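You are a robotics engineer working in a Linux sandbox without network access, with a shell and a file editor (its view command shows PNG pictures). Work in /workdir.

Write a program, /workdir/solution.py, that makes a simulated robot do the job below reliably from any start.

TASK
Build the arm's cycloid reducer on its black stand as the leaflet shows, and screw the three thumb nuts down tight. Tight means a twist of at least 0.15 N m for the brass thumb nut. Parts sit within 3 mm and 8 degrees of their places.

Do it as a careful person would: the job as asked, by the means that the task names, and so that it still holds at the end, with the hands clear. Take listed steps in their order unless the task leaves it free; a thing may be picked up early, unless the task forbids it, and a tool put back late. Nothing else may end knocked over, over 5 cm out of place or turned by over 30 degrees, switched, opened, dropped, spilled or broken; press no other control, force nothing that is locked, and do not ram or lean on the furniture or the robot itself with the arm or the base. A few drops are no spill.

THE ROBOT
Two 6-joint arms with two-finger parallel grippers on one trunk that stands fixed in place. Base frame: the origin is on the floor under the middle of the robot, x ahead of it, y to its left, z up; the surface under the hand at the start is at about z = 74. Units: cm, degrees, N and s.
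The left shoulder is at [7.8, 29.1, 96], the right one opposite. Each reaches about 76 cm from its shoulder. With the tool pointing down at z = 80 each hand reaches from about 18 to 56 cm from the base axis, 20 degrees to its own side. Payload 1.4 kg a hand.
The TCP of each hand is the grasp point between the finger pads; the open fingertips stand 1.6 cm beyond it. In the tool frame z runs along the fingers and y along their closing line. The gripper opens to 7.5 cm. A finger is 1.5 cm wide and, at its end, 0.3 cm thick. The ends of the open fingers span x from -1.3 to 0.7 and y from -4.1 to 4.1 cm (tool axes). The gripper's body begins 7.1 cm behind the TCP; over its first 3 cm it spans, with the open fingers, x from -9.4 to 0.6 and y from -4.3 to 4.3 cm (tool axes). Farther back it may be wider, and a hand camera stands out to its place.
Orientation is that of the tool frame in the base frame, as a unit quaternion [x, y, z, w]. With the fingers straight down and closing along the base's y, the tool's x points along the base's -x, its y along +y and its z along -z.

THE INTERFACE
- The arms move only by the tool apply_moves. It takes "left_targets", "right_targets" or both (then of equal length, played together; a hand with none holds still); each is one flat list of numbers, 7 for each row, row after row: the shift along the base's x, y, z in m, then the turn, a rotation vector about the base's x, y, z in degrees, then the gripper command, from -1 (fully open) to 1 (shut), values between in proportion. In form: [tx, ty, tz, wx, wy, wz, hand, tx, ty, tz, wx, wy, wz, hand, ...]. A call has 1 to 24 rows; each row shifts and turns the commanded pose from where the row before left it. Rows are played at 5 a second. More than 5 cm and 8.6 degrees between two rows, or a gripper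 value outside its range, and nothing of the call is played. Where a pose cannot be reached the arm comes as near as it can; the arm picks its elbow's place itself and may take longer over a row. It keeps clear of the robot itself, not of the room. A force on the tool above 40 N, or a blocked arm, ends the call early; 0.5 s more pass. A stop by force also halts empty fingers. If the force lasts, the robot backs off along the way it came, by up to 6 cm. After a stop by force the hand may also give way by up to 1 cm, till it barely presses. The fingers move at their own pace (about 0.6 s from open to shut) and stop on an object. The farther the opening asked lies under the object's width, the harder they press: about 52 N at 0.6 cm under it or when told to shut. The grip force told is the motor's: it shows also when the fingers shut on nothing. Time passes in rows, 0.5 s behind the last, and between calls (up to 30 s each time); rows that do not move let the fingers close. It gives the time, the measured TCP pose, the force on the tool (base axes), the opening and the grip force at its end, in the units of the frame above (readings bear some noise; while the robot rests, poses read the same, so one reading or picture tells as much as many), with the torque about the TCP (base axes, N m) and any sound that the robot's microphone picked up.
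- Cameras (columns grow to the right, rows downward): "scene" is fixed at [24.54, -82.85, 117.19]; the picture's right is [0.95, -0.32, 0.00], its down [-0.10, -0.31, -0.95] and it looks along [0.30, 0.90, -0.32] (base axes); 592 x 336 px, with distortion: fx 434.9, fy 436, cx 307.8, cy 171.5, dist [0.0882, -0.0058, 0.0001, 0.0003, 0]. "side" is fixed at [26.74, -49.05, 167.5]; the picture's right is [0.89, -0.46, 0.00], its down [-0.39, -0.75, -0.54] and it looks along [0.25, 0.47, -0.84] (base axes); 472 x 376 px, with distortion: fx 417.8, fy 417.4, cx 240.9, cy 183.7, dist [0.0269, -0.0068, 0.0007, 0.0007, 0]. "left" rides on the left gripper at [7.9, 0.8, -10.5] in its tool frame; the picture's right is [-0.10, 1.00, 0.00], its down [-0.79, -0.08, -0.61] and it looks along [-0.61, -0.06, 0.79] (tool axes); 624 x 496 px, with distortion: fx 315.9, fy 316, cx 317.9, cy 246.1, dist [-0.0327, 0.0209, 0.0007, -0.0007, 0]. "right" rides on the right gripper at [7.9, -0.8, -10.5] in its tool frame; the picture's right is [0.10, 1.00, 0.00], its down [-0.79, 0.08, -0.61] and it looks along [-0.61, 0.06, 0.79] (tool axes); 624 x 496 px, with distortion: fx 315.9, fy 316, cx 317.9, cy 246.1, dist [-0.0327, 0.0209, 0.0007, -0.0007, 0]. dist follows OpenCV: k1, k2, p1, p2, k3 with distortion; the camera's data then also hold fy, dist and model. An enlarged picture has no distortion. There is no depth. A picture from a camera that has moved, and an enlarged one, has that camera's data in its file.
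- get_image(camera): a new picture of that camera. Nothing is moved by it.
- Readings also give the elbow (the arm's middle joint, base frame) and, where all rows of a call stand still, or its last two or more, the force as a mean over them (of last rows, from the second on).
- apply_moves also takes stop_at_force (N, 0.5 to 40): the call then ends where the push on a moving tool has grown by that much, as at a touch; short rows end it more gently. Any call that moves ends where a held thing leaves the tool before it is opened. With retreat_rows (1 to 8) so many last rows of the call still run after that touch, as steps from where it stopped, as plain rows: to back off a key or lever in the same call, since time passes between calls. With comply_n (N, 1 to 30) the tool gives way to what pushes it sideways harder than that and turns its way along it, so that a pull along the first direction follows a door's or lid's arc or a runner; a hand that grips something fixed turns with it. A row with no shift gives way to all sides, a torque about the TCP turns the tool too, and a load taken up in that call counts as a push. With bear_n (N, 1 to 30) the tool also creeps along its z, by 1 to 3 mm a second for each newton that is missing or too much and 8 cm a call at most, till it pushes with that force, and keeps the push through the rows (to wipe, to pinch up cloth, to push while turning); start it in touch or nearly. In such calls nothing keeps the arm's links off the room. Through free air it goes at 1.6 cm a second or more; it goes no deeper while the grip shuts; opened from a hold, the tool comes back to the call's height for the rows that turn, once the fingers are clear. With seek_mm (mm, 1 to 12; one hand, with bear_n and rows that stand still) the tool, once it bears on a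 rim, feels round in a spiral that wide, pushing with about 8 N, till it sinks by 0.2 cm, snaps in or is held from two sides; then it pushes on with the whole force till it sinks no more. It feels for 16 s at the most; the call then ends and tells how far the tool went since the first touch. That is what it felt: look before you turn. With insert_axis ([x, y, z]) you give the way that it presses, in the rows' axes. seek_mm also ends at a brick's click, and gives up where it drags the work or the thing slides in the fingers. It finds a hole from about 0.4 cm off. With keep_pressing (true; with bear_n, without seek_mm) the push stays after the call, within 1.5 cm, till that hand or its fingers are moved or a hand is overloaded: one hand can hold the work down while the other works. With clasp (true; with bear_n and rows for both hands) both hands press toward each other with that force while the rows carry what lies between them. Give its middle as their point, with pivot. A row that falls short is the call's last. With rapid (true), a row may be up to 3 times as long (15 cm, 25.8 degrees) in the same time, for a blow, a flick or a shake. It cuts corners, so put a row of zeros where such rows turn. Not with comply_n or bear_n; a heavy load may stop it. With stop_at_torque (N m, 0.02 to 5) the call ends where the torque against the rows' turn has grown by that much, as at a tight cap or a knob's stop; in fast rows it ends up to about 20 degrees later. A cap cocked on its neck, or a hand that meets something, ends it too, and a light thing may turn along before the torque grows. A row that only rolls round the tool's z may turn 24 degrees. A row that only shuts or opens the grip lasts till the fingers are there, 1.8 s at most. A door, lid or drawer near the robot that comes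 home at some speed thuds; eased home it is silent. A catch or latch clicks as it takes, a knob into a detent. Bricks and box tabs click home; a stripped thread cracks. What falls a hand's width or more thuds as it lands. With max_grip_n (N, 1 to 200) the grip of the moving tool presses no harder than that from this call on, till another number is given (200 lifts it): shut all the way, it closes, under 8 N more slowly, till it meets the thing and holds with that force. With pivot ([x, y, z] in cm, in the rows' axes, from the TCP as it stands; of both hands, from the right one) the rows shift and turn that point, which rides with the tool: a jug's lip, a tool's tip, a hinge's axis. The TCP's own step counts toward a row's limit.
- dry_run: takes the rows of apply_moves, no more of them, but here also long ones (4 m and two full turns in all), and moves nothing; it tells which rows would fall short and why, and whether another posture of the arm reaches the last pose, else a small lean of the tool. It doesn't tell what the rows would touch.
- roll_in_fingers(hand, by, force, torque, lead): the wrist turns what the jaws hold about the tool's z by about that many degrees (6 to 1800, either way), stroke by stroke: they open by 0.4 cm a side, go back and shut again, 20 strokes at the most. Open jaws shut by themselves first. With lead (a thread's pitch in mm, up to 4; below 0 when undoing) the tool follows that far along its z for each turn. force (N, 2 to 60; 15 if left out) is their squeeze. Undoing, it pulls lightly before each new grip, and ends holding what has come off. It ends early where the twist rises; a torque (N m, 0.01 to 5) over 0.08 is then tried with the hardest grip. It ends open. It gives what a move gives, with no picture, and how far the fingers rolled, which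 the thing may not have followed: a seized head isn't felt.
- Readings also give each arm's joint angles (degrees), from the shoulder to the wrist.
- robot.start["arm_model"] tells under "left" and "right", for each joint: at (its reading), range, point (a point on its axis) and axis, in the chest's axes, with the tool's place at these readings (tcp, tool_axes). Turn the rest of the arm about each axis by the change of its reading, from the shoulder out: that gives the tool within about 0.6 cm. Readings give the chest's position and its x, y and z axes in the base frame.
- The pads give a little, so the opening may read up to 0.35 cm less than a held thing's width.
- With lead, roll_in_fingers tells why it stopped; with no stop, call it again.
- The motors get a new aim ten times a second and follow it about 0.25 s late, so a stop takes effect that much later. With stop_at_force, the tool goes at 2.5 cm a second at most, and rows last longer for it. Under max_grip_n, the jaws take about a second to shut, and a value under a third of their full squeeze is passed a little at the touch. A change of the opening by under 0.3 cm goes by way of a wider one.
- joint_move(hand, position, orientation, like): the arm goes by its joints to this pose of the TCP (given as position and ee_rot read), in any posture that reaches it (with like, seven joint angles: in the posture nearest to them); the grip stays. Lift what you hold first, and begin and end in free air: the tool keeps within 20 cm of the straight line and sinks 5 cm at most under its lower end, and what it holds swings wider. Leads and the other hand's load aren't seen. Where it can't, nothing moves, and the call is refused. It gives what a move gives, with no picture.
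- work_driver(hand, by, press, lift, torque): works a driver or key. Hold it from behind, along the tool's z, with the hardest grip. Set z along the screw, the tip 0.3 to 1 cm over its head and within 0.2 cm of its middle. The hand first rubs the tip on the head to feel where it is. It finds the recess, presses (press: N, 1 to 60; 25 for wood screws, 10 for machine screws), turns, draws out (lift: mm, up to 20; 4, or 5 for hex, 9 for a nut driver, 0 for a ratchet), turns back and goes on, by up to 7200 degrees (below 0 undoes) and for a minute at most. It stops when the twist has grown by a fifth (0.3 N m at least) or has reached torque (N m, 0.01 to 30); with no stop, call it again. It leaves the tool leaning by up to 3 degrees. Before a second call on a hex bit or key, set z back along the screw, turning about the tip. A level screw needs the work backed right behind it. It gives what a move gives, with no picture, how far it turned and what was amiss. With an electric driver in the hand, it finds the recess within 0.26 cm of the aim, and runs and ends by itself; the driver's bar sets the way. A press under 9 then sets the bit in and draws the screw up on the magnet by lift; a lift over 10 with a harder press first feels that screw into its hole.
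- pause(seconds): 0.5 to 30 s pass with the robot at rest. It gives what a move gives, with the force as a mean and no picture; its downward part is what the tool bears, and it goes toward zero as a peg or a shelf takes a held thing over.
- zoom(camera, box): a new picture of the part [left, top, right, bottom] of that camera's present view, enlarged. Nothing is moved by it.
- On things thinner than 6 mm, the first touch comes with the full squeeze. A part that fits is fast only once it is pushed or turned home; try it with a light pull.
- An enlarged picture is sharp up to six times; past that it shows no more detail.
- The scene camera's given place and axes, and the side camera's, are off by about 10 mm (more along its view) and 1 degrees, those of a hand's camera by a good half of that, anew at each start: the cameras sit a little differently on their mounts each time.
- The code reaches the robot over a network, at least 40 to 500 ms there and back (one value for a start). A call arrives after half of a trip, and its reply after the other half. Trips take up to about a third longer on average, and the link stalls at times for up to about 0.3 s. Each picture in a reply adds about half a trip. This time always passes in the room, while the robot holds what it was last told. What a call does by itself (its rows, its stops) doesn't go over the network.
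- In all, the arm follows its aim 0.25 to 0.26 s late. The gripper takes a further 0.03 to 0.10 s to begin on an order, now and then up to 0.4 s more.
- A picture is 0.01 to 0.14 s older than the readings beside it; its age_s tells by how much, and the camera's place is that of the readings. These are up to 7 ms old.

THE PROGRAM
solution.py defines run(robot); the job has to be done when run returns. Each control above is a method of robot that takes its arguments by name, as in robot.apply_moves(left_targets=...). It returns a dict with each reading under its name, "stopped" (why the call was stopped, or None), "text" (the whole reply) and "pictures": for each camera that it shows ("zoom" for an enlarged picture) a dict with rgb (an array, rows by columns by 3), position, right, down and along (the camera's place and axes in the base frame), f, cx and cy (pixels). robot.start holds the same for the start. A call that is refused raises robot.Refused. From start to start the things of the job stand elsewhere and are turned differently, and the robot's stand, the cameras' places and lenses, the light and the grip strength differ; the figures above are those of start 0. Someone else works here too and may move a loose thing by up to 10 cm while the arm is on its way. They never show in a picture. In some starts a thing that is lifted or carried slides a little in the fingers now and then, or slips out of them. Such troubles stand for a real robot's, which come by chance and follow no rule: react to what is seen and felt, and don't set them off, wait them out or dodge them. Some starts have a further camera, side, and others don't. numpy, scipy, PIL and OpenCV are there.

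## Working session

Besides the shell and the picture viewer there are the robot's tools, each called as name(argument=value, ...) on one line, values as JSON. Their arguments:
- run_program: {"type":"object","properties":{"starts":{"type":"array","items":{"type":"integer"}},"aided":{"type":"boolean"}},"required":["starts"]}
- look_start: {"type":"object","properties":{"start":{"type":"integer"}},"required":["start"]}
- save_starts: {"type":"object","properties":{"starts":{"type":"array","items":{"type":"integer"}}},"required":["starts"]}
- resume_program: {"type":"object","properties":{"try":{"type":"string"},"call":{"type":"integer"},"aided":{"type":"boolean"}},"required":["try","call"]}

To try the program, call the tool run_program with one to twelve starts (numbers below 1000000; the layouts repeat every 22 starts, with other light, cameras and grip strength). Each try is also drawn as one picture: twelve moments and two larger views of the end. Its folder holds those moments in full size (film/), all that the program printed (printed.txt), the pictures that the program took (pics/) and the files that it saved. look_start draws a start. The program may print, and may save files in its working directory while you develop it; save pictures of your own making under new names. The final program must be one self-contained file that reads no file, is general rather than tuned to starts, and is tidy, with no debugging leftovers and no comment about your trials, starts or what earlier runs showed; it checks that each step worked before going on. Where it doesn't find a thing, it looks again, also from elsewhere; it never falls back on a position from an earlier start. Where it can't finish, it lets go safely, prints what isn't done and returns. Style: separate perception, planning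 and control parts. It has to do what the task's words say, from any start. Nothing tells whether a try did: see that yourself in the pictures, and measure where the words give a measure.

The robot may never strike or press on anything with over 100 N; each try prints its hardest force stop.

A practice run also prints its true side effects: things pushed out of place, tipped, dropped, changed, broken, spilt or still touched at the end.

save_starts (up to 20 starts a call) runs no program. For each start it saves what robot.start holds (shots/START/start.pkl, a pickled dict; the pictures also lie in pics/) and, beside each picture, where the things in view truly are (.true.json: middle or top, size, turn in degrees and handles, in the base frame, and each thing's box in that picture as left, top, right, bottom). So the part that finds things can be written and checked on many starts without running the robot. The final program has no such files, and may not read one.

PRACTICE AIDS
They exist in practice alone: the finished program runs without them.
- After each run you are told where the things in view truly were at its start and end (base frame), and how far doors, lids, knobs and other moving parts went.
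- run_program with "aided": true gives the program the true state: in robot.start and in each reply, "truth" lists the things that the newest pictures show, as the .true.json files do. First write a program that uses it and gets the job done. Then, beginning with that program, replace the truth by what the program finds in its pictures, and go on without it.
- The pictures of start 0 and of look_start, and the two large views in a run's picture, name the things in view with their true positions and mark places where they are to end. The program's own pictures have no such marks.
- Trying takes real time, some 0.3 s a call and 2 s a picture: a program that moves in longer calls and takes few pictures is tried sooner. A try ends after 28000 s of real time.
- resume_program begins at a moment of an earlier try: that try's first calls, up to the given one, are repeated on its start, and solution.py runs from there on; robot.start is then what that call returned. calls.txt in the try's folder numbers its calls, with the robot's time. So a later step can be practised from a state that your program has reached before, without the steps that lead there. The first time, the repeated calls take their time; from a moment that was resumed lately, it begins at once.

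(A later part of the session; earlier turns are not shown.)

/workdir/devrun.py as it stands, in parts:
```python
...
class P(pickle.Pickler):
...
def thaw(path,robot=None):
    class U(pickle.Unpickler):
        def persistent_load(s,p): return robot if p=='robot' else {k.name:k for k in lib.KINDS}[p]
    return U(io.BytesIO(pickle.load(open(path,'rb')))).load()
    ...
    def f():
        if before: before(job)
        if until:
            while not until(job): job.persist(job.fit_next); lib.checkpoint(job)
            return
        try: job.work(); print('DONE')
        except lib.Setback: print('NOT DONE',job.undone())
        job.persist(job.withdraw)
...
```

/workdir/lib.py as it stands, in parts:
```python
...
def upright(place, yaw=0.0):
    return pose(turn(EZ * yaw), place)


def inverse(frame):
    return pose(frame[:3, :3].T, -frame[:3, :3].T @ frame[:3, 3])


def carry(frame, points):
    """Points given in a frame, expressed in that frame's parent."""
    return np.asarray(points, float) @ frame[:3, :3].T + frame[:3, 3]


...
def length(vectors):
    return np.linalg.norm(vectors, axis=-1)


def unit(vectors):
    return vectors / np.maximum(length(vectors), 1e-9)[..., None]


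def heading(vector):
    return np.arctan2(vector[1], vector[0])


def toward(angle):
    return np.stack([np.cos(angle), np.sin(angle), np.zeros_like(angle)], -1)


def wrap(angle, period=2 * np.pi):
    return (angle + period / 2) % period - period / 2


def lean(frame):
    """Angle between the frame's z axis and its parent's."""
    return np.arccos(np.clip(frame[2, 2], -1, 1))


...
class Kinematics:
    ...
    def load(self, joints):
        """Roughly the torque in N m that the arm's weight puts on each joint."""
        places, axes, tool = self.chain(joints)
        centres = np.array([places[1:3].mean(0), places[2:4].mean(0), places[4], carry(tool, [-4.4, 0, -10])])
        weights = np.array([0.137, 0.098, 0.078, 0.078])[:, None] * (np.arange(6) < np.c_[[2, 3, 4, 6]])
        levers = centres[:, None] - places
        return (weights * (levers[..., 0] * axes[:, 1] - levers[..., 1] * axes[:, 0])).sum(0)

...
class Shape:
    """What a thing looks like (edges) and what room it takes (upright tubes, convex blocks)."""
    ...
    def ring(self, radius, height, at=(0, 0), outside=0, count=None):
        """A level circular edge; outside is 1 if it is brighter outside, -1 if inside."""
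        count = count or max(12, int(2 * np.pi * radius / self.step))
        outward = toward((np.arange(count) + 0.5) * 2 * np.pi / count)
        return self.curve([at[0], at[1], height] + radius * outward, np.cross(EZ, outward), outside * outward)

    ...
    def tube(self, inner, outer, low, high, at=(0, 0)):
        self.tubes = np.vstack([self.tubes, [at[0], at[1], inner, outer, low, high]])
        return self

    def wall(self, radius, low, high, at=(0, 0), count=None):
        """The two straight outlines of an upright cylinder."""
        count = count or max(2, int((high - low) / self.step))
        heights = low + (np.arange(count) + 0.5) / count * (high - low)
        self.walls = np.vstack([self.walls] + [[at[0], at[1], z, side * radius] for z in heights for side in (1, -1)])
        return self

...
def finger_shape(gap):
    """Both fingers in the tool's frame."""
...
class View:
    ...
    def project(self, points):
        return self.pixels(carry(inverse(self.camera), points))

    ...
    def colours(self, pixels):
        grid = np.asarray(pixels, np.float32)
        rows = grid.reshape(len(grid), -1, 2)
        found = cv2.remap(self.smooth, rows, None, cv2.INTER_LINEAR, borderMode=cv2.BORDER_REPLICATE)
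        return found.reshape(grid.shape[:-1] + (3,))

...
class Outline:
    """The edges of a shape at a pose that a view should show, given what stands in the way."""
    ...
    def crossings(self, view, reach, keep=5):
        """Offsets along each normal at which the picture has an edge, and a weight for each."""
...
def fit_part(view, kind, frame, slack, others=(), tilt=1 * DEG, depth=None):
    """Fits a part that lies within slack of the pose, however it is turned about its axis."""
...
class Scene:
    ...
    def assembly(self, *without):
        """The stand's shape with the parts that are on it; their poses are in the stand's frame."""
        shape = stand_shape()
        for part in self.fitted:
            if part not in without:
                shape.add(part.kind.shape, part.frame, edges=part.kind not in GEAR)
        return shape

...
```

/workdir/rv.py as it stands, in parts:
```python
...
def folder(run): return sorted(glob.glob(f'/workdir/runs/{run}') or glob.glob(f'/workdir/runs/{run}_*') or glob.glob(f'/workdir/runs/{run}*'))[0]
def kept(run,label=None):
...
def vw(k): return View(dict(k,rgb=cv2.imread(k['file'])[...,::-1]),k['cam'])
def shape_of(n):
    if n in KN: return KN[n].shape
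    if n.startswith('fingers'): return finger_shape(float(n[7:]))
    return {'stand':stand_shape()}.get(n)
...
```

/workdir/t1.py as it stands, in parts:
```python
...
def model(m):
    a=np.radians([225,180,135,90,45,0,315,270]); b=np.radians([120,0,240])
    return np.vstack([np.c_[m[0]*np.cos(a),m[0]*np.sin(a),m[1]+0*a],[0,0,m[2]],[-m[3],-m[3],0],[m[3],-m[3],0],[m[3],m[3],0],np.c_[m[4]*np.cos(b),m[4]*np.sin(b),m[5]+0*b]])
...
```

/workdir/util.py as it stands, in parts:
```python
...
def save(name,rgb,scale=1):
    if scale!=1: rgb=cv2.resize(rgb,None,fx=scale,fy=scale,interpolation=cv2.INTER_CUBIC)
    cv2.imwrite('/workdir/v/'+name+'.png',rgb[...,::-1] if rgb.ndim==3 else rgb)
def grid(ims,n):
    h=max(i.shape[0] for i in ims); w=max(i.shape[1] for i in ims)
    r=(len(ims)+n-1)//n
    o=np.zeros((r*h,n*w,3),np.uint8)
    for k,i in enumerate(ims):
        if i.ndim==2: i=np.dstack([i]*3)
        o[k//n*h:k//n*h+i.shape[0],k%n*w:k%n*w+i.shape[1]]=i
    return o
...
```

View /workdir/v/a.png

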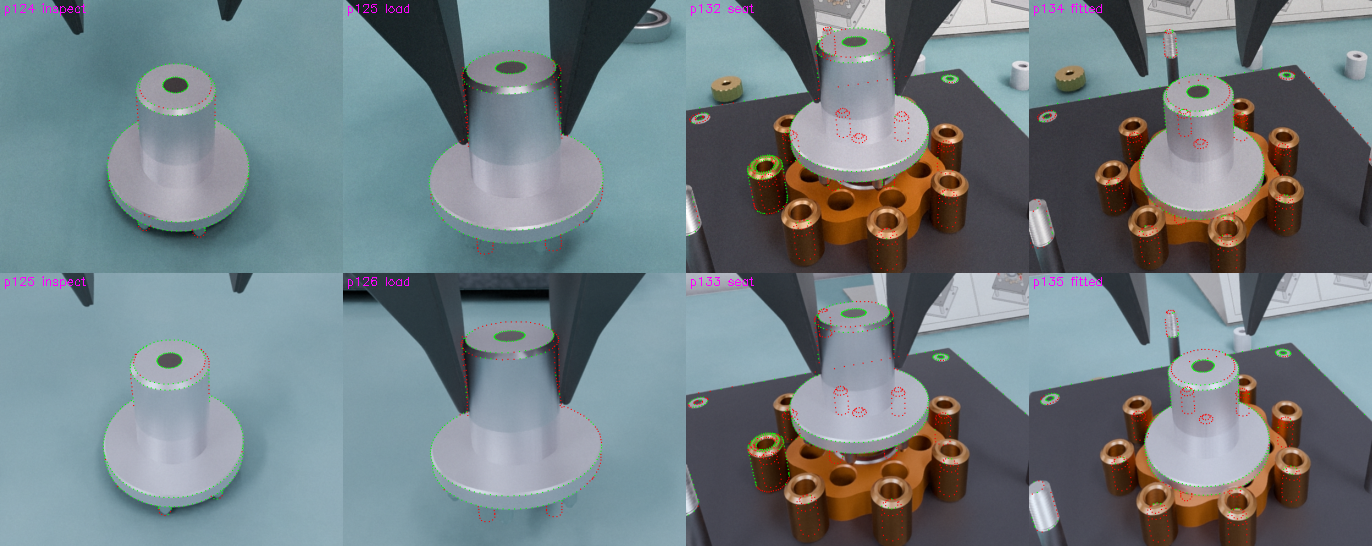

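```bash
cd /workdir; cat > t86.py <<'E'
from rv import *
data=[]
for run in sys.argv[1:]:
    for k in kept(run):
        it=dict(k['items'])
        if FLANGE.name in it and k['label'] in ('inspect','load') and k['file']:
            data.append((run,k))
pickle.dump(data,open('flanges.pkl','wb'))
print(len(data))
E
python t86.py $(ls runs | grep -E '^(020|029|031|035|040)')
cat > t87.py <<'E'
from rv import *
data=pickle.load(open('flanges.pkl','rb')); ims=[]
want=[a.split(':') for a in sys.argv[1:]]
for run,k in data:
    if [run[:3]+'_'+run.split('start')[1],str(k['n'])] in want:
        v=vw(k); f=dict(k['items'])[FLANGE.name]
        e=carry(inverse(f),v.eye); u=unit(e*[1,1,0]); w=np.cross(EZ,u)
        xs=np.linspace(-2.5,2.5,400); zs=np.linspace(1.4,-.5,130)
        pts=2.0*u+xs[None,:,None]*w+zs[:,None,None]*EZ
        im=v.colours(v.project(carry(f,pts))); m=np.median(im[70:].reshape(-1,3),0)
        im=np.clip((im-m)*2.5+128,0,255).astype(np.uint8); cv2.putText(im,run[:3]+'_'+run.split('start')[1]+' %s%d'%(k['label'][0],k['n']),(3,12),0,.4,(255,0,255),1); ims.append(im)
save('a',grid(ims,4))
E
python t87.py 031_26:144 031_26:145 031_38:123 031_38:124 040_69:131 040_69:132 040_78:125 040_78:126 040_83:124 040_83:125 040_74:35 040_74:36 040_74:37 040_74:38 040_74:39 040_74:41 035_52:42 035_52:43 031_86:39 031_86:40 035_75:127 035_75:131 035_75:132 040_70:141 040_70:142 040_71:128 040_71:129 040_77:126
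```

```text
223
```

View /workdir/v/a.png

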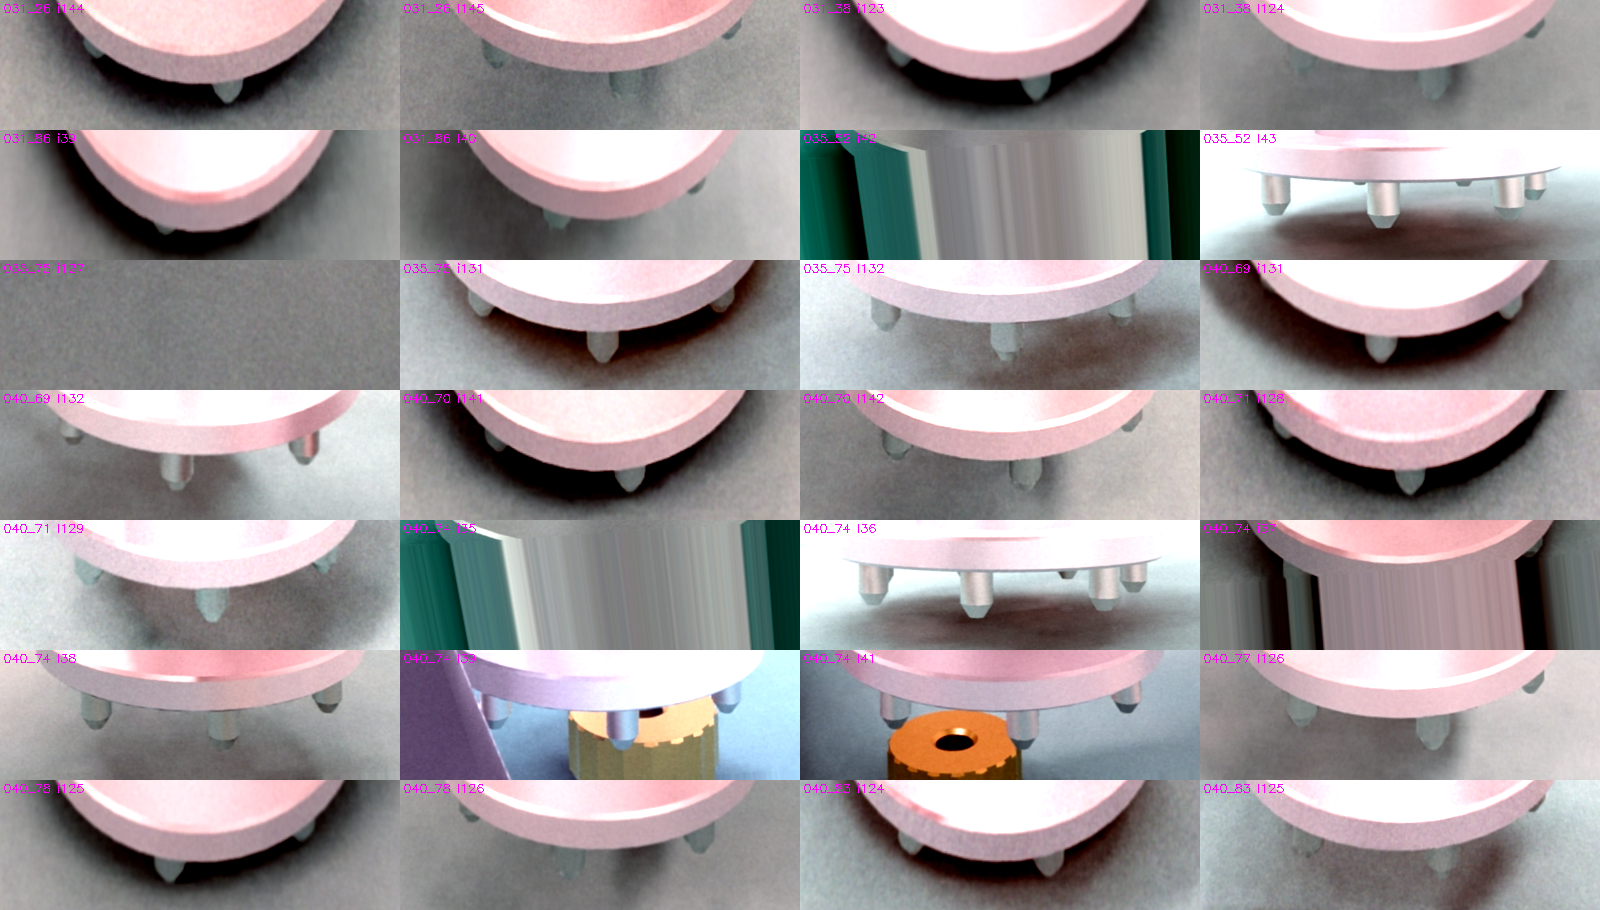

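```bash
cd /workdir; cat src/10_geom.py; grep -n "best_turns\|fit_held\|\.marks" src/*.py
```

```text
# ======================================================================================
# Geometry
# ======================================================================================

DEG = np.pi / 180
EX, EY, EZ = np.eye(3)
HANDS = ("left", "right")


def turn(vector):
    """Rotation matrix of a rotation vector."""
    return cv2.Rodrigues(np.asarray(vector, float))[0]


def turn_vector(matrix):
    return Rotation.from_matrix(matrix[:3, :3]).as_rotvec()


def pose(rotation=None, place=(0, 0, 0)):
    result = np.eye(4)
    if rotation is not None:
        result[:3, :3] = rotation
    result[:3, 3] = place
    return result


def upright(place, yaw=0.0):
    return pose(turn(EZ * yaw), place)


def inverse(frame):
    return pose(frame[:3, :3].T, -frame[:3, :3].T @ frame[:3, 3])


def carry(frame, points):
    """Points given in a frame, expressed in that frame's parent."""
    return np.asarray(points, float) @ frame[:3, :3].T + frame[:3, 3]


def shifted(frame, shift):
    return pose(frame[:3, :3], frame[:3, 3] + shift)


def nudged(frame, step):
    """The frame after a shift (step[:3]) and a turn (step[3:]) in its own axes."""
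    return frame @ pose(turn(step[3:]), step[:3])


def difference(frame, other):
    """The step that nudges the frame onto the other."""
    relative = inverse(frame) @ other
    return np.r_[relative[:3, 3], turn_vector(relative)]


def between(first, last, share):
    return nudged(first, difference(first, last) * share)


def length(vectors):
    return np.linalg.norm(vectors, axis=-1)


def unit(vectors):
    return vectors / np.maximum(length(vectors), 1e-9)[..., None]


def heading(vector):
    return np.arctan2(vector[1], vector[0])


def toward(angle):
    return np.stack([np.cos(angle), np.sin(angle), np.zeros_like(angle)], -1)


def wrap(angle, period=2 * np.pi):
    return (angle + period / 2) % period - period / 2


def lean(frame):
    """Angle between the frame's z axis and its parent's."""
    return np.arccos(np.clip(frame[2, 2], -1, 1))


def lowest(costs):
    """The index of the lowest entry of an array."""
    return np.unravel_index(costs.argmin(), costs.shape)


def hand_axes(yaw, tilt, roll=0.0):
    """Tool orientation with the fingers tilted from straight down toward the heading yaw."""
    return turn(EZ * yaw) @ turn(-EY * tilt) @ np.diag([-1.0, 1.0, -1.0]) @ turn(EZ * roll)


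class Kinematics:
    """One arm. Its joints are: base turn, shoulder, elbow, wrist pitch, wrist yaw and roll."""

    AXES = np.array([EZ, EY, EY, EY, EZ, EX])
    LINKS = np.array([[2, 0, 0], [0, 0, 26.4], [24.5, 0, 6], [7.4, 0, 0], [0, 0, 0], [16.63, 0, -4.4]])
    TOOL = np.array([[0.0, 0, 1], [0, 1, 0], [-1, 0, 0]])

    def __init__(self, hand):
        self.side = 1 if hand == "left" else -1
        self.base = np.array([6.0, 30.0 * self.side, 96.0])
        self.limits = DEG * np.array([[-145, 145], [-88, 118], [-76, 85], [-88, 88], [-88, 88], [-118, 118]])
        along = unit(np.array([-0.609, -0.06 * self.side, 0.791]))
        right = unit(np.cross(along, EZ))
        self.mount = pose(np.c_[right, np.cross(along, right), along], [7.94, 0.78 * self.side, -10.46])

    def from_reading(self, angles):
        turn_, shoulder, _, elbow, pitch, yaw, roll = angles
        return DEG * np.array([-self.side * turn_, shoulder, elbow - 90, pitch,
                               self.side * (yaw - 90), -self.side * roll])

    def chain(self, joints):
        """Each joint's place and axis, and the tool's pose."""
        rotation, place = np.eye(3), self.base
        places, axes = np.empty((6, 3)), np.empty((6, 3))
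        for index in range(6):
            places[index], axes[index] = place, rotation @ self.AXES[index]
            rotation = rotation @ turn(self.AXES[index] * joints[index])
            place = place + rotation @ self.LINKS[index]
        return places, axes, pose(rotation @ self.TOOL, place)

    def forward(self, joints):
        return self.chain(joints)[2]

    def jacobian(self, joints, point):
        """How a point that rides with the tool, and the tool's orientation, move with each joint."""
        places, axes, _ = self.chain(joints)
        return np.r_[np.cross(axes, point - places).T, axes.T]

    def load(self, joints):
        """Roughly the torque in N m that the arm's weight puts on each joint."""
        places, axes, tool = self.chain(joints)
        centres = np.array([places[1:3].mean(0), places[2:4].mean(0), places[4], carry(tool, [-4.4, 0, -10])])
        weights = np.array([0.137, 0.098, 0.078, 0.078])[:, None] * (np.arange(6) < np.c_[[2, 3, 4, 6]])
        levers = centres[:, None] - places
        return (weights * (levers[..., 0] * axes[:, 1] - levers[..., 1] * axes[:, 0])).sum(0)

    def solve(self, tool):
        """Joint angles for tool poses (one or an array of them); NaN where out of reach."""
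        axes = tool[..., :3, :3] @ self.TOOL.T
        wrist = tool[..., :3, 3] - axes @ self.LINKS[5] - self.base
        base = np.arctan2(wrist[..., 1], wrist[..., 0])
        cos, sin = np.cos(base)[..., None], np.sin(base)[..., None]
        ahead = cos * axes[..., 0, :] + sin * axes[..., 1, :]
        across = cos * axes[..., 1, :] - sin * axes[..., 0, :]
        pitch = np.arctan2(-axes[..., 2, 0], ahead[..., 0])
        yaw = np.arcsin(np.clip(across[..., 0], -1, 1))
        roll = np.arctan2(-across[..., 2], across[..., 1])
        out = length(wrist[..., :2]) - self.LINKS[0, 0] - self.LINKS[3, 0] * np.cos(pitch)
        up = wrist[..., 2] + self.LINKS[3, 0] * np.sin(pitch)
        upper, lower, span = length(self.LINKS[1]), length(self.LINKS[2]), np.hypot(out, up)
        with np.errstate(invalid="ignore"):
            bend = np.arccos((span ** 2 - upper ** 2 - lower ** 2) / (2 * upper * lower))
        shoulder = np.arctan2(out, up) - np.arctan2(lower * np.sin(bend), upper + lower * np.cos(bend))
        elbow = bend - np.arctan2(self.LINKS[2, 0], self.LINKS[2, 2])
        return np.stack([base, shoulder, elbow, pitch - shoulder - elbow, yaw, roll], -1)

    def room(self, joints):
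        """The smallest angle that any joint has left to its limit; negative if there is none."""
        left = np.minimum(joints - self.limits[:, 0], self.limits[:, 1] - joints)
        return np.nan_to_num(left, nan=-1.0).min(-1)


src/25_things.py:110:        self.marks = marks and marks.add(core, edges=False)
src/30_vision.py:183:def best_turns(view, marks, frame, period, others=(), keep=2):
src/36_detect.py:165:    yaws = np.arange(-4, 5) * 2 * np.pi / 9 / kind.fold if kind.fold and not kind.marks else [0]
src/36_detect.py:169:    if kind.marks and fit.support > 0.2:
src/36_detect.py:170:        guesses = best_turns(view, kind.marks, fit.frame, 2 * np.pi / kind.fold, others)
src/36_detect.py:176:def fit_held(view, part, fingers):
src/55_scout.py:220:        fit = fit_held(view, Part(kind, arm.held), arm.fingers)
```

```bash
cd /workdir; cat src/20_body.py src/34_calibration.py; sed -n '/^class Patch/,/^class Scene/p' src/36_detect.py
```

```text
# ======================================================================================
# Models of the things
# ======================================================================================

class Shape:
    """What a thing looks like (edges) and what room it takes (upright tubes, convex blocks)."""

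    def __init__(self, step=0.1):
        self.step = step
        self.points, self.tangents, self.bright = np.zeros((3, 0, 3))
        self.walls = np.zeros((0, 4))
        self.tubes = np.zeros((0, 6))
        self.blocks = []

    def curve(self, points, tangents, bright=0.0):
        """Edge samples; bright points to the brighter side where that is known."""
        self.points = np.vstack([self.points, points])
        self.tangents = np.vstack([self.tangents, np.broadcast_to(tangents, points.shape)])
        self.bright = np.vstack([self.bright, np.broadcast_to(bright, points.shape)])
        return self

    def ring(self, radius, height, at=(0, 0), outside=0, count=None):
        """A level circular edge; outside is 1 if it is brighter outside, -1 if inside."""
        count = count or max(12, int(2 * np.pi * radius / self.step))
        outward = toward((np.arange(count) + 0.5) * 2 * np.pi / count)
        return self.curve([at[0], at[1], height] + radius * outward, np.cross(EZ, outward), outside * outward)

    def line(self, start, end, bright=0.0, count=None):
        start, end = np.asarray(start, float), np.asarray(end, float)
        count = count or max(2, int(length(end - start) / self.step))
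        shares = (np.arange(count)[:, None] + 0.5) / count
        return self.curve(start + shares * (end - start), unit(end - start), bright)

    def tube(self, inner, outer, low, high, at=(0, 0)):
        self.tubes = np.vstack([self.tubes, [at[0], at[1], inner, outer, low, high]])
        return self

    def wall(self, radius, low, high, at=(0, 0), count=None):
        """The two straight outlines of an upright cylinder."""
        count = count or max(2, int((high - low) / self.step))
        heights = low + (np.arange(count) + 0.5) / count * (high - low)
        self.walls = np.vstack([self.walls] + [[at[0], at[1], z, side * radius] for z in heights for side in (1, -1)])
        return self

    def block(self, corners):
        self.blocks.append(np.unique(ConvexHull(corners).equations.round(6), axis=0))
        return self

    def add(self, other, frame=np.eye(4), edges=True):
        """Takes in another shape that stands upright at the given pose."""
        def moved(rows):
            return np.c_[rows[:, :2] @ frame[:2, :2].T + frame[:2, 3], rows[:, 2:]]

        if edges:
            self.curve(carry(frame, other.points), other.tangents @ frame[:3, :3].T, other.bright @ frame[:3, :3].T)
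            self.walls = np.vstack([self.walls, moved(other.walls) + [0, 0, frame[2, 3], 0]])
        self.tubes = np.vstack([self.tubes, moved(other.tubes) + [0, 0, 0, 0, frame[2, 3], frame[2, 3]]])
        self.blocks += [planes @ inverse(frame) for planes in other.blocks]
        return self

    def edges(self, eye):
        """Points, tangents and bright sides of all edges for an eye given in the thing's frame."""
        if not len(self.walls):
            return self.points, self.tangents, self.bright
        centres, radii = self.walls[:, :3], self.walls[:, 3]
        sight = eye[:2] - centres[:, :2]
        spread = np.sign(radii) * np.arccos(np.minimum(np.abs(radii) / length(sight), 1))
        outline = centres + np.abs(radii)[:, None] * toward(heading(sight.T) + spread)
        return (np.vstack([self.points, outline]), np.vstack([self.tangents, np.tile(EZ, (len(radii), 1))]),
                np.vstack([self.bright, np.zeros_like(outline)]))

    def hides(self, points, eye, margin):
        """Which of the points this thing, grown by the margin, hides from the eye."""
        rays = eye - points
        rays[np.abs(rays) < 1e-9] = 1e-9
        hidden = np.zeros(len(points), bool)
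        if len(self.tubes):
            x, y, inner, outer, low, high = self.tubes.T[:, :, None]
            ends = np.stack([low - margin - points[:, 2], high + margin - points[:, 2]]) / rays[:, 2]
            enter, leave = np.maximum(ends.min(0), 0), np.minimum(ends.max(0), 1)
            dx, dy = points[:, 0] - x, points[:, 1] - y
            nearest = np.clip(-(dx * rays[:, 0] + dy * rays[:, 1]) / (rays[:, :2] ** 2).sum(1), enter, leave)
            radii = [np.hypot(dx + at * rays[:, 0], dy + at * rays[:, 1]) for at in (nearest, enter, leave)]
            hidden = ((enter < leave) & (radii[0] < outer + margin)
                      & (np.maximum(radii[1], radii[2]) > inner - margin)).any(0)
        for planes in self.blocks:
            rate = rays @ planes[:, :3].T + 1e-12
            crossing = -(points @ planes[:, :3].T + planes[:, 3] - margin) / rate
            enter = np.where(rate < 0, crossing, 0).max(1).clip(0)
            hidden |= enter < np.where(rate > 0, crossing, 1).min(1)
        return hidden


def box_corners(low, high):
    return np.array(list(itertools.product(*zip(low, high))), float)


class ArmModel:
    """Where an arm's fingers and camera truly are at given motor angles.

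    errors: an offset for each joint, its give under load, and a last small step of the tool.
    """

    SPREAD = np.r_[[3 * DEG] * 6, DEG * np.array([0, 0.1, 0.15, 0.8, 0.8, 0.8]), [0.15] * 3, [0.6 * DEG] * 3]
    STRAIGHTEST = -57 * DEG  # past this angle of the elbow the arm is unsteady

    def __init__(self, hand):
        self.kinematics = Kinematics(hand)
        self.mount = self.kinematics.mount
        self.errors = np.zeros(len(self.SPREAD))

    def tool(self, joints):
        bent = joints + self.errors[:6] + self.errors[6:12] * self.kinematics.load(joints)
        return nudged(self.kinematics.forward(bent), self.errors[12:])

    def camera(self, joints):
        return self.tool(joints) @ self.mount

    def jacobian(self, joints, point):
        return self.kinematics.jacobian(joints + self.errors[:6], point)

    def rough_joints(self, tools):
        """Motor angles for one pose or an array of them, leaving out the give under load."""
        return self.kinematics.solve(tools @ inverse(nudged(np.eye(4), self.errors[12:]))) - self.errors[:6]

    def joints(self, tool):
        """Motor angles for a pose, drawn in by a little where the elbow would be all but straight."""
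        tools = np.tile(tool, (30, 1, 1))
        tools[:, :2, 3] += np.outer(np.arange(30) * 0.05, unit((self.kinematics.base - tool[:3, 3])[:2]))
        options = self.rough_joints(tools)
        rough = next(iter(options[options[:, 2] > self.STRAIGHTEST]), np.full(6, np.nan))
        return rough - self.errors[6:12] * self.kinematics.load(np.nan_to_num(rough))

    def fit_mount(self, picture, gap):
        """Finds from the fingers in its picture how the camera sits on the hand."""
        view = View(picture, self.kinematics.mount)
        guesses = at_depths(view, np.eye(4), np.arange(-2.5, 2.6, 0.25))
        fit = locate(view, finger_shape(gap), guesses, 70, leeway(0.6, 0.01, 0.01), keep=3)
        if fit.support > 0.6:
            self.mount = inverse(fit.frame) @ view.camera
        note("mount", fit.support, difference(self.kinematics.mount, self.mount))  #dev
        return fit.support > 0.6


def calibrate(sightings, stand):
    """Fits the arms' errors to sightings (model, motor angles, stand seen from the camera).

    Gives the stand's pose that goes with them.
    """
    models = list(dict.fromkeys(model for model, _, _ in sightings))

    def apply(values):
        for model, errors in zip(models, np.split(values[4:], len(models))):
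            model.errors = errors * ArmModel.SPREAD
        place = np.r_[stand[:2, 3] + 5 * values[:2], TABLE + PLATE_HEIGHT + 0.02 * values[2]]
        return upright(place, heading(stand[:, 0]) + 0.3 * values[3])

    def misfit(values):
        frame = apply(values)
        misses = np.array([difference(frame, model.camera(joints) @ seen) for model, joints, seen in sightings])
        misses /= [0.1, 0.1, 0.06, 0.003, 0.003, 0.003]
        return np.r_[(misses / (1 + (misses / 4) ** 2) ** 0.25).ravel(), values]

    result = least_squares(misfit, np.zeros(4 + len(models) * len(ArmModel.SPREAD)), max_nfev=25, ftol=1e-3)
    note("calibration", len(sightings), result.fun[:6 * len(sightings)].reshape(-1, 6).std(0), [apply(result.x)[:3, 3]] + [m.errors / np.r_[[DEG] * 12, 1, 1, 1, [DEG] * 3] for m in models])  #dev
    return apply(result.x)


class Patch:
    """What a view shows of a level surface, rectified."""

    def __init__(self, view, centre, others, grey, reach=20):
        self.view, self.level, self.others, self.grey = view, centre[2], others, grey
        self.chart = Chart(centre - reach, centre + reach, 0.07)
        pixels = self.chart.pixels(view, self.level)
        self.valid = view.shows(pixels)
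        colours = view.colours(pixels)
        self.masks = colour_masks(colours, grey, self.valid)
        self.grain = edge_directions(colours) * self.valid[..., None]

    def circles(self, radius):
        """For each cell, how well edges form a circle around it."""
        reach = int(radius / self.chart.cell) + 2
        y, x = np.mgrid[-reach:reach + 1, -reach:reach + 1].astype(np.float32)
        ring = np.clip(1 - np.abs(np.hypot(x, y) - radius / self.chart.cell), 0, 1)
        ring /= ring.sum() * np.maximum(x * x + y * y, 1)
        return sum(cv2.filter2D(self.grain[..., index], -1, ring * pattern)
                   for index, pattern in enumerate((x * x - y * y, 2 * x * y)))

    def standing(self, kind):
        """Poses at which a part of this kind may stand."""
        eye = self.view.eye
        growth = (eye[2] - self.level) / (eye[2] - self.level - kind.height)
        inner, outer = np.array(kind.face) * growth
        rims = {CAM: [outer], DISC: [inner]}.get(kind, [inner, outer])
        colour = self.chart.share(self.masks[kind.colour], inner, outer)
        score = np.mean([self.circles(rim) for rim in rims], 0) * np.clip(colour / 0.6, 0, 1)
        return [upright(np.r_[eye[:2] + (self.chart.places[cell] - eye[:2]) / growth, self.level])
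                for cell in peaks(score, 0.15, outer / self.chart.cell, kind.count + 3)]

    def blobs(self, colour):
        """The middle of each blob of that colour that is as large as a small part."""
        mask = cv2.morphologyEx(self.masks[colour].astype(np.uint8), cv2.MORPH_CLOSE, self.chart.annulus(0, 0.3))
        for contour in cv2.findContours(mask, cv2.RETR_EXTERNAL, cv2.CHAIN_APPROX_SIMPLE)[0]:
            if 0.6 < cv2.contourArea(contour) * self.chart.cell ** 2 < 8:
                middle = cv2.minAreaRect(contour)[0]
                yield np.r_[self.chart.low + np.array(middle) * self.chart.cell, self.level]

    def parts(self):
        """The parts that stand or lie in view."""
        view, others, found = self.view, self.others, []
        for kind in KINDS:
            for frame in self.standing(kind):
                fit = fit_part(view, kind, frame, 0.25, others, depth=0.3)
                found.append(Part(kind, fit.frame, fit.support))
        found = distinct(part for part in found if part.support > 0.4 and has_colour(view, part, self.grey))
        for kind in (ROLLER, SPACER):
            for middle in self.blobs(kind.colour):
                centre = view.on_level(view.project(middle), self.level + kind.radius)
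                if all(length(part.centre - centre) > part.kind.radius + 0.4 or part.support < 0.55 for part in found):
                    fit = fit_leaning(view, kind, centre, 0.5, others, [90])
                    lying = Part(kind, fit.frame, fit.support)
                    found += [lying] if has_colour(view, lying, self.grey) else []
        return distinct(part for part in found if part.support > 0.45 and top_shown(view, part, others))

    def parts_with(self, kind):
        """The parts in view, with a closer search for one of this kind that may have fallen."""
        view, found = self.view, self.parts()
        best = max((part.support for part in found if part.kind is kind), default=0.43)
        if kind not in LEANS or best > 0.6:
            return found
        radius, mask = min(kind.radius, 2.6), self.masks[kind.colour]
        score = self.chart.share(mask, 0, radius) - self.chart.share(mask, 1.4 * radius, 1.8 * radius)
        for cell in peaks(score, 0.1, 2 * radius / self.chart.cell, 3):
            centre = view.on_level(view.project(np.r_[self.chart.places[cell], self.level]), self.level + 1.9)
            fit = fit_leaning(view, kind, centre, 1.5, self.others, LEANS[kind])
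            part = Part(kind, fit.frame, fit.support)
            note("fallen", kind.name, score[cell], fit.support, part.foot, lean(part.frame) / DEG, has_colour(view, part, self.grey), top_shown(view, part, self.others))  #dev
            if (fit.support > best + 0.12 and abs(part.foot[2] - self.level) < 1.5
                    and has_colour(view, part, self.grey) and top_shown(view, part, self.others)):
                return [other for other in found if other.kind is not kind] + [part]
        return found


def fit_leaning(view, kind, centre, slack, others, leans):
    """Fits a part whose axis leans, to whichever side, by about one of these angles in degrees."""
    wide = kind in LEANS
    spins = np.arange(5) * 2 * np.pi / 5 / kind.fold if kind is DISC else [0]
    frames = [upright(centre, yaw) @ pose(turn(EY * angle)) @ upright(-EZ * kind.height / 2, spin)
              for angle in DEG * np.array(leans) for spin in spins
              for yaw in DEG * (np.arange(0, 360, 12 / np.sin(angle)) if wide else np.arange(0, 180, 7.5))]
    scale = view.focus / length(centre - view.eye)
    shrink = int(np.clip(round(scale / 35) + wide, 1, 3))
    depths = slack * (np.linspace(-0.7, 0.7, 3) if wide else np.linspace(-1.1, 1.1, 5))
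    guesses = [guess for frame in frames for guess in at_depths(view, frame, depths)]
    spread = leeway(slack, (6 * DEG, 6 * DEG if wide else DEG), 5 * DEG * (kind is DISC))
    fit = locate(view, kind.core, guesses, slack * scale, spread, others, shrink, keep=6 if wide else 3)
    if wide:  # among so many poses, one that is mostly hidden fits anything
        fit.support *= min(view.sees(carry(fit.frame, kind.core.points), others).mean() + 0.15, 1)
    return fit


def top_shown(view, part, others):
    """Whether enough of a part's top is in view to trust its fit; a wide part that fits well may be partly hidden."""
    rim = part.kind.face[1] * toward(np.arange(8) * np.pi / 4) + EZ * part.kind.height
    hidden = 1 - view.sees(carry(part.frame, rim), others).mean()
    return not hidden or (part.kind in LEANS and hidden < 0.4 and part.support > 0.52 + 0.25 * hidden)


def distinct(parts):
    """Of parts that would take the same room, keeps the best supported."""
    kept = []
    for part in sorted(parts, key=lambda part: -part.support - 0.08 * min(part.kind.radius, 2.6)):
        if all(length((part.centre - other.centre)[:2]) > 0.8 * (part.kind.width + other.kind.width) / 2
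               for other in kept):
            kept.append(part)
    return kept


class Scene:
```

```bash
cd /workdir; cat > t88.py <<'E'
from rv import *
from multiprocessing import Pool
data=pickle.load(open('flanges.pkl','rb'))
def marks_for(kind):
    m=Shape()
    for at in 2.0*toward(np.arange(7)*2*np.pi/7):
        if kind==0: m.wall(0.2,0.08,0.65,at,6).ring(0.2,0.06,at).tube(0,0.2,0.06,0.735,at)
        if kind==1: m.wall(0.2,0.18,0.7,at,7).wall(0.15,0.04,0.14,at,1).ring(0.1,0,at,count=8).tube(0,0.2,0.18,0.735,at).tube(0,0.1,0,0.2,at)
        if kind==2: m.wall(0.2,0.18,0.7,at,7).ring(0.2,0.18,at).ring(0.1,0,at,count=8).tube(0,0.2,0.18,0.735,at).tube(0,0.1,0,0.2,at)
        if kind==3: m.wall(0.2,0.16,0.7,at,7).ring(0.13,0.04,at,count=12).tube(0,0.2,0.18,0.735,at).tube(0,0.13,0.04,0.2,at)
    return m.add(FLANGE.core,edges=False)
M=[marks_for(i) for i in range(4)]
yaws=np.arange(-13,13)*2*np.pi/7/26
def profile(v,m,f,others):
    width=max(1.0,0.5*2*DEG*2.2*v.focus/length(f[:3,3]-v.eye)); sc=[]
    for y in yaws:
        o=Outline(v,m,f@upright((0,0,0),y),others)
        off,st=o.crossings(v,np.ceil(2*width)) if len(o.points) else np.zeros((2,1,1))
        sc.append((st*np.exp(-.5*(off/width)**2)).max(1).sum()/(len(off)+3))
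    return np.array(sc)
def one(a):
    run,k=a; v=vw(k); f=dict(k['items'])[FLANGE.name]
    others=[(shape_of(n),g) for n,g in k['items'] if n.startswith('fing')]
    return [profile(v,m,f,others) for m in M]
if __name__=='__main__':
    res=Pool(6).map(one,data); pickle.dump(res,open('flprof.pkl','wb'))
    for (run,k),ps in zip(data,res):
        out=[];bad=False
        for p in ps:
            i=p.argmax(); far=np.abs(wrap(yaws-yaws[i],2*np.pi/7))>6*DEG
            out.append('%4.0f %.2f/%.2f'%(yaws[i]/DEG,p[i],p[far].max())); bad|=abs(yaws[i])>3*DEG or p[i]<1.3*p[far].max()
        if bad: print(run,k['label'][0],k['n'],'lean %d'%(lean(dict(k['items'])[FLANGE.name])/DEG),' | '.join(out))
E
time python t88.py
```

```text
020_start23 i 126 lean 0  -26 0.00/0.00 |  -26 0.00/0.00 |  -26 0.00/0.00 |  -26 0.00/0.00
020_start28 l 129 lean 15   10 0.10/0.09 |   10 0.08/0.08 |   20 0.09/0.09 |   20 0.09/0.08
020_start28 i 130 lean 0  -14 0.02/0.01 |  -12 0.03/0.01 |  -14 0.03/0.01 |  -16 0.02/0.01
020_start39 i 114 lean 1    4 0.01/0.01 |  -10 0.01/0.01 |  -10 0.01/0.01 |   14 0.01/0.01
020_start39 i 124 lean 1    0 0.37/0.37 |  -26 0.00/0.00 |  -26 0.00/0.00 |  -26 0.00/0.00
020_start39 i 125 lean 1  -26 0.00/0.00 |  -26 0.00/0.00 |  -26 0.00/0.00 |  -26 0.00/0.00
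020_start39 l 126 lean 0  -26 0.00/0.00 |  -26 0.00/0.00 |  -26 0.00/0.00 |  -26 0.00/0.00
029_start34 l 131 lean 0   12 0.16/0.09 |   12 0.23/0.10 |   12 0.23/0.10 |   12 0.23/0.10
029_start42 i 39 lean 0    0 0.49/0.39 |  -20 0.50/0.40 |  -20 0.61/0.61 |   -4 0.46/0.46
029_start42 l 40 lean 1    0 0.18/0.13 |    0 0.22/0.18 |    0 0.31/0.21 |    0 0.24/0.18
029_start42 i 41 lean 0  -26 0.00/0.00 |  -26 0.00/0.00 |  -26 0.00/0.00 |  -26 0.00/0.00
029_start42 i 46 lean 0    0 0.40/0.33 |    0 0.68/0.37 |    0 0.74/0.36 |    0 0.71/0.36
029_start54 i 116 lean 0  -16 0.50/0.46 |  -18 0.50/0.48 |    2 0.55/0.54 |  -18 0.55/0.45
029_start54 l 198 lean 1    0 0.57/0.45 |    0 0.75/0.47 |    0 0.79/0.48 |    0 0.77/0.43
029_start65 i 80 lean 0   -2 0.46/0.39 |  -18 0.47/0.35 |  -18 0.68/0.49 |  -18 0.56/0.37
029_start65 i 82 lean 0    0 0.01/0.01 |    0 0.00/0.00 |   24 0.01/0.01 |   24 0.01/0.01
029_start65 i 84 lean 1   -2 0.12/0.09 |   -6 0.09/0.08 |    4 0.09/0.07 |    6 0.09/0.08
029_start65 i 90 lean 0   10 0.41/0.40 |   12 0.39/0.34 |   16 0.43/0.34 |   16 0.43/0.38
029_start65 l 92 lean 1  -18 0.21/0.19 |  -18 0.29/0.18 |  -18 0.30/0.16 |  -18 0.26/0.17
029_start65 i 97 lean 0  -26 0.00/0.00 |  -26 0.00/0.00 |  -26 0.00/0.00 |  -26 0.00/0.00
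029_start65 i 175 lean 0    0 0.34/0.19 |    2 0.33/0.18 |    4 0.35/0.18 |    2 0.36/0.20
029_start65 i 199 lean 0    8 0.49/0.44 |  -26 0.00/0.00 |  -22 0.38/0.38 |  -26 0.00/0.00
029_start65 l 200 lean 0    6 0.16/0.15 |   14 0.22/0.12 |   12 0.26/0.19 |    8 0.20/0.18
031_start26 l 145 lean 0   12 0.24/0.12 |   10 0.31/0.14 |   10 0.32/0.13 |   10 0.30/0.16
031_start38 l 124 lean 0  -14 0.15/0.09 |  -14 0.18/0.11 |  -14 0.18/0.10 |  -14 0.20/0.12
031_start46 i 133 lean 110   20 0.40/0.23 |   20 0.57/0.21 |   20 0.52/0.20 |   20 0.52/0.21
031_start86 i 39 lean 0  -12 0.51/0.41 |   24 0.40/0.39 |  -18 0.61/0.59 |  -18 0.50/0.49
035_start52 i 42 lean 0   -6 0.22/0.21 |    4 0.21/0.00 |   -4 0.35/0.21 |   -2 0.23/0.22
035_start52 i 174 lean 110  -24 0.50/0.31 |  -24 0.75/0.31 |  -24 0.71/0.31 |  -24 0.66/0.31
035_start75 i 127 lean 0   -4 0.03/0.03 |   -4 0.03/0.02 |    0 0.03/0.02 |    8 0.02/0.02
040_start69 i 131 lean 0   12 0.48/0.31 |   12 0.63/0.22 |   12 0.66/0.21 |   12 0.66/0.24
040_start74 i 35 lean 0  -26 0.00/0.00 |  -26 0.00/0.00 |  -26 0.00/0.00 |    0 0.11/0.00
040_start74 i 37 lean 0  -14 0.47/0.40 |  -14 0.57/0.41 |  -14 0.65/0.50 |  -14 0.61/0.40
040_start78 l 126 lean 0   14 0.19/0.09 |   14 0.25/0.10 |   14 0.26/0.09 |   14 0.25/0.10
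040_start83 l 125 lean 0  -10 0.22/0.14 |  -10 0.27/0.14 |  -10 0.29/0.13 |  -10 0.30/0.14
real	0m8.550s
user	0m15.882s
sys	0m0.490s
```

```bash
cd /workdir; cat > t89.py <<'E'
from rv import *
from multiprocessing import Pool
def one(run):
    d=folder(run); job=None
    for f in sorted(glob.glob(d+'/state_*.pkl'),key=lambda f:int(f.split('_')[-1][:-4])):
        j=thaw(f)
        if len(j.scene.fitted)==11: job=j; break
    if job is None: return run+' none'
    nominal=np.pi-CAM_YAW/7; out=run
    for k in kept(run,'fitted'):
        it=dict(k['items'])
        if FLANGE.name not in it: continue
        v=vw(k); stand=it['stand']
        others=[(job.scene.assembly(),stand),(FLANGE.core,it[FLANGE.name])]
        fit=fit_part(v,DISC,stand@upright(ECCENTRIC,nominal),0.3,others,0,0)
        rel=inverse(stand)@fit.frame
        out+=' p%d disc dev %.1f sup %.2f %s n %d'%(k['n'],wrap(heading(rel[:,0])-nominal,2*np.pi/7)/DEG,fit.support,(rel[:3,3]-ECCENTRIC).round(2),len(Outline(v,DISC.shape,fit.frame,others).points))
    return out
if __name__=='__main__':
    print('\n'.join(Pool(6).map(one,sys.argv[1:])))
E
python t89.py $(ls runs | grep -E '^(031|035|040)')
```

```text
031_start26 p159 disc dev 4.0 sup 0.96 [-0.01  0.08 -0.04] n 45
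031_start38 p129 disc dev -1.5 sup 0.91 [ 0.03  0.06 -0.03] n 67
031_start41 p137 disc dev -0.3 sup 0.96 [ 0.   -0.02 -0.01] n 53
031_start46 p128 disc dev -0.9 sup 0.77 [-0.02  0.04  0.03] n 110 p159 disc dev -0.7 sup 0.91 [ 0.    0.03 -0.01] n 58
031_start47 p139 disc dev -0.1 sup 0.93 [ 0.01  0.01 -0.01] n 68
031_start55 p130 disc dev 0.1 sup 0.92 [-0.01 -0.02 -0.02] n 61
031_start57 p134 disc dev -0.4 sup 0.92 [-0.01  0.05 -0.04] n 10
031_start61 p131 disc dev -1.0 sup 0.94 [ 0.02  0.01 -0.  ] n 54
031_start73 p139 disc dev -0.1 sup 0.89 [-0.04  0.03 -0.01] n 79
031_start80 p162 disc dev -0.0 sup 0.92 [ 0.07  0.04 -0.03] n 62
031_start86 p132 disc dev 1.1 sup 0.73 [-0.01  0.03 -0.02] n 75
031_start94 p146 disc dev 0.2 sup 0.92 [-0.04 -0.01  0.  ] n 82
035_start102 p163 disc dev -0.1 sup 0.92 [0.01 0.04 0.01] n 66
035_start116 p126 disc dev 0.5 sup 0.88 [-0.03 -0.03  0.02] n 104
035_start138 p139 disc dev -1.3 sup 0.92 [ 0.    0.02 -0.01] n 71
035_start48 p135 disc dev 0.2 sup 0.84 [-0.01  0.04 -0.  ] n 78
035_start52 p183 disc dev -0.6 sup 0.85 [ 0.    0.02 -0.04] n 13
035_start56 p144 disc dev -0.6 sup 0.94 [ 0.03  0.01 -0.01] n 65
035_start60 p130 disc dev -0.0 sup 0.97 [ 0.   -0.04 -0.03] n 61
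035_start63 p136 disc dev -0.6 sup 0.92 [ 0.01  0.01 -0.  ] n 49
035_start67 p138 disc dev -0.2 sup 0.91 [ 0.    0.03 -0.01] n 63
035_start68 p138 disc dev 2.4 sup 0.81 [-0.06  0.04  0.02] n 87
035_start75 p138 disc dev 0.2 sup 0.93 [-0.02  0.03 -0.01] n 67
035_start85 p133 disc dev 1.0 sup 0.94 [ 0.01 -0.03 -0.02] n 57
040_start69 p137 disc dev -0.3 sup 0.91 [ 0.06 -0.01 -0.03] n 59
040_start70 p150 disc dev -2.0 sup 0.40 [ 0.01 -0.04 -0.07] n 6
040_start71 p136 disc dev -6.5 sup 0.23 [ 0.18 -0.13 -0.12] n 17
040_start74 p146 disc dev -0.1 sup 0.87 [0.   0.   0.01] n 90
040_start76 p135 disc dev -1.2 sup 0.91 [ 0.13  0.03 -0.05] n 17
040_start77 p135 disc dev -0.1 sup 0.95 [ 0.05 -0.02 -0.02] n 59
040_start78 p135 disc dev 2.1 sup 0.90 [ 0.02  0.07 -0.01] n 80
040_start79 p135 disc dev 1.2 sup 0.77 [ 0.11  0.12 -0.09] n 5
040_start81 p131 disc dev 0.4 sup 0.90 [-0.    0.01 -0.02] n 71
040_start82 p135 disc dev 0.2 sup 0.91 [-0.01  0.01  0.01] n 59
040_start83 p134 disc dev -7.6 sup 0.95 [ 0.14  0.05 -0.07] n 14
040_start84 p149 disc dev -0.6 sup 0.92 [ 0.06  0.04 -0.01] n 47
```

```bash
cd /workdir; cat > t89.py <<'E'
from rv import *
from multiprocessing import Pool
def one(run):
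    d=folder(run); job=None
    for f in sorted(glob.glob(d+'/state_*.pkl'),key=lambda f:int(f.split('_')[-1][:-4])):
        j=thaw(f)
        if len(j.scene.fitted)==11: job=j; break
    if job is None: return run+' none'
    nominal=np.pi-CAM_YAW/7; out=run; disc=job.scene.fitted[2]; rollers=job.scene.fitted[3:]; n=0
    for k in kept(run,'fitted'):
        it=dict(k['items'])
        kind=FLANGE if FLANGE.name in it else ROLLER if ROLLER.name in it else None
        if kind is None: continue
        v=vw(k); stand=it['stand']
        tool=k['cam']@inverse(job.arms['left'].model.mount)
        others=[(job.scene.assembly(disc,*rollers[n:]),stand),(kind.core,it[kind.name]),(finger_shape(kind.width+.7),tool)]; n+=1
        fit=fit_part(v,DISC,stand@upright(ECCENTRIC,nominal),0.3,others,0,0)
        rel=inverse(stand)@fit.frame
        out+=' %s%.1f/%.2f'%('F'*(kind is FLANGE),wrap(heading(rel[:,0])-nominal,2*np.pi/7)/DEG,fit.support)
        if kind is FLANGE: out+=' n%d'%len(Outline(v,DISC.shape,fit.frame,others).points)
    return out
if __name__=='__main__':
    print('\n'.join(Pool(6).map(one,sys.argv[1:])))
E
time python t89.py $(ls runs | grep -E '^(035|040)') 031_start26
```

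```text
035_start102 -0.0/0.81 -0.0/0.80 -0.0/0.81 0.1/0.81 0.2/0.82 0.2/0.80 0.2/0.79 0.2/0.78 F-0.1/0.87 n100
035_start116 0.5/0.70 0.3/0.82 0.3/0.75 0.3/0.74 0.4/0.73 0.3/0.74 0.3/0.76 0.3/0.68 F0.4/0.84 n116
035_start138 -1.4/0.77 -1.4/0.80 -1.3/0.78 -1.4/0.76 -1.5/0.74 -1.5/0.76 -1.4/0.76 -1.4/0.70 F-1.4/0.86 n113
035_start48 0.0/0.75 0.1/0.70 0.1/0.74 0.1/0.78 0.1/0.80 0.1/0.78 0.1/0.72 0.1/0.76 F0.1/0.83 n85
035_start52 -0.7/0.77 -0.7/0.70 -0.5/0.74 -0.5/0.75 -0.5/0.76 -0.6/0.80 -0.5/0.77 -0.5/0.81 F-0.5/0.89 n119
035_start56 -0.9/0.78 -0.9/0.75 -0.9/0.78 -0.9/0.78 -0.6/0.78 -0.6/0.79 -0.7/0.79 -0.7/0.80 F-0.6/0.88 n90
035_start60 -0.1/0.73 -0.1/0.80 -0.0/0.82 -0.1/0.76 -0.1/0.78 -0.2/0.81 -0.1/0.82 -0.1/0.80 F-0.1/0.92 n80
035_start63 -0.6/0.74 -0.7/0.69 -0.7/0.69 -0.6/0.72 -0.6/0.72 -0.5/0.69 -0.7/0.76 -0.5/0.72 F-0.6/0.87 n61
035_start67 -0.1/0.80 0.2/0.67 0.0/0.73 0.1/0.77 0.0/0.82 0.0/0.77 0.2/0.74 0.2/0.79 F-0.2/0.88 n88
035_start68 2.0/0.66 2.0/0.70 2.0/0.70 2.0/0.77 1.9/0.73 2.2/0.77 2.3/0.63 2.3/0.76 F2.3/0.82 n104
035_start75 0.2/0.74 0.1/0.82 0.1/0.81 0.1/0.84 0.1/0.83 0.2/0.78 0.2/0.77 0.2/0.80 F0.2/0.91 n84
035_start85 -0.0/0.79 0.1/0.69 0.1/0.72 0.3/0.76 0.2/0.71 0.1/0.72 0.2/0.74 0.6/0.75 F1.1/0.85 n74
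040_start69 -0.3/0.71 -0.4/0.68 -0.3/0.70 -0.4/0.73 -0.2/0.74 -0.3/0.70 -0.3/0.73 -0.3/0.72 F-0.3/0.79 n82
040_start70 0.4/0.80 0.4/0.76 0.5/0.77 0.5/0.76 0.6/0.77 0.5/0.75 0.6/0.82 0.4/0.80 F0.7/0.95 n63
040_start71 0.2/0.79 0.2/0.79 0.3/0.77 0.3/0.70 0.3/0.73 0.2/0.74 0.1/0.65 0.8/0.73 F0.9/0.80 n115
040_start74 -0.1/0.71 -0.1/0.74 0.1/0.68 0.0/0.74 -0.0/0.69 -0.0/0.70 -0.1/0.70 -0.1/0.72 F-0.1/0.81 n120
040_start76 -1.2/0.80 -1.1/0.76 -1.2/0.71 -1.2/0.67 -1.2/0.66 -1.3/0.70 -1.2/0.67 -1.2/0.79 F-1.2/0.94 n82
040_start77 0.3/0.79 0.3/0.80 0.4/0.82 0.4/0.82 0.4/0.81 0.4/0.76 0.4/0.75 0.4/0.83 F0.0/0.93 n60
040_start78 -0.4/0.76 -0.3/0.69 -0.3/0.71 -0.2/0.69 -0.3/0.75 -0.3/0.73 -0.1/0.71 -0.2/0.70 F2.0/0.87 n100
040_start79 0.4/0.81 0.4/0.76 0.5/0.77 0.5/0.80 0.5/0.78 0.5/0.80 0.5/0.77 0.5/0.80 F1.0/0.90 n77
040_start81 0.3/0.75 0.1/0.77 0.3/0.78 0.2/0.75 0.2/0.77 0.4/0.75 0.1/0.71 0.2/0.75 F0.4/0.86 n96
040_start82 0.1/0.63 0.1/0.78 0.1/0.74 0.2/0.69 0.1/0.74 0.1/0.74 0.1/0.75 0.2/0.75 F0.1/0.85 n76
040_start83 0.2/0.78 0.4/0.71 0.5/0.76 0.5/0.81 0.5/0.79 1.3/0.79 1.3/0.75 1.3/0.77 F-7.4/0.92 n65
040_start84 -0.7/0.76 -0.7/0.81 -0.7/0.80 -0.8/0.76 -0.7/0.83 -0.3/0.79 -0.2/0.74 -0.2/0.76 F-0.4/0.87 n62
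031_start26 0.4/0.78 0.5/0.72 0.5/0.72 0.4/0.74 0.5/0.73 0.4/0.77 0.4/0.76 0.4/0.76 F4.0/0.91 n107
real	0m11.357s
user	0m20.559s
sys	0m0.715s
```

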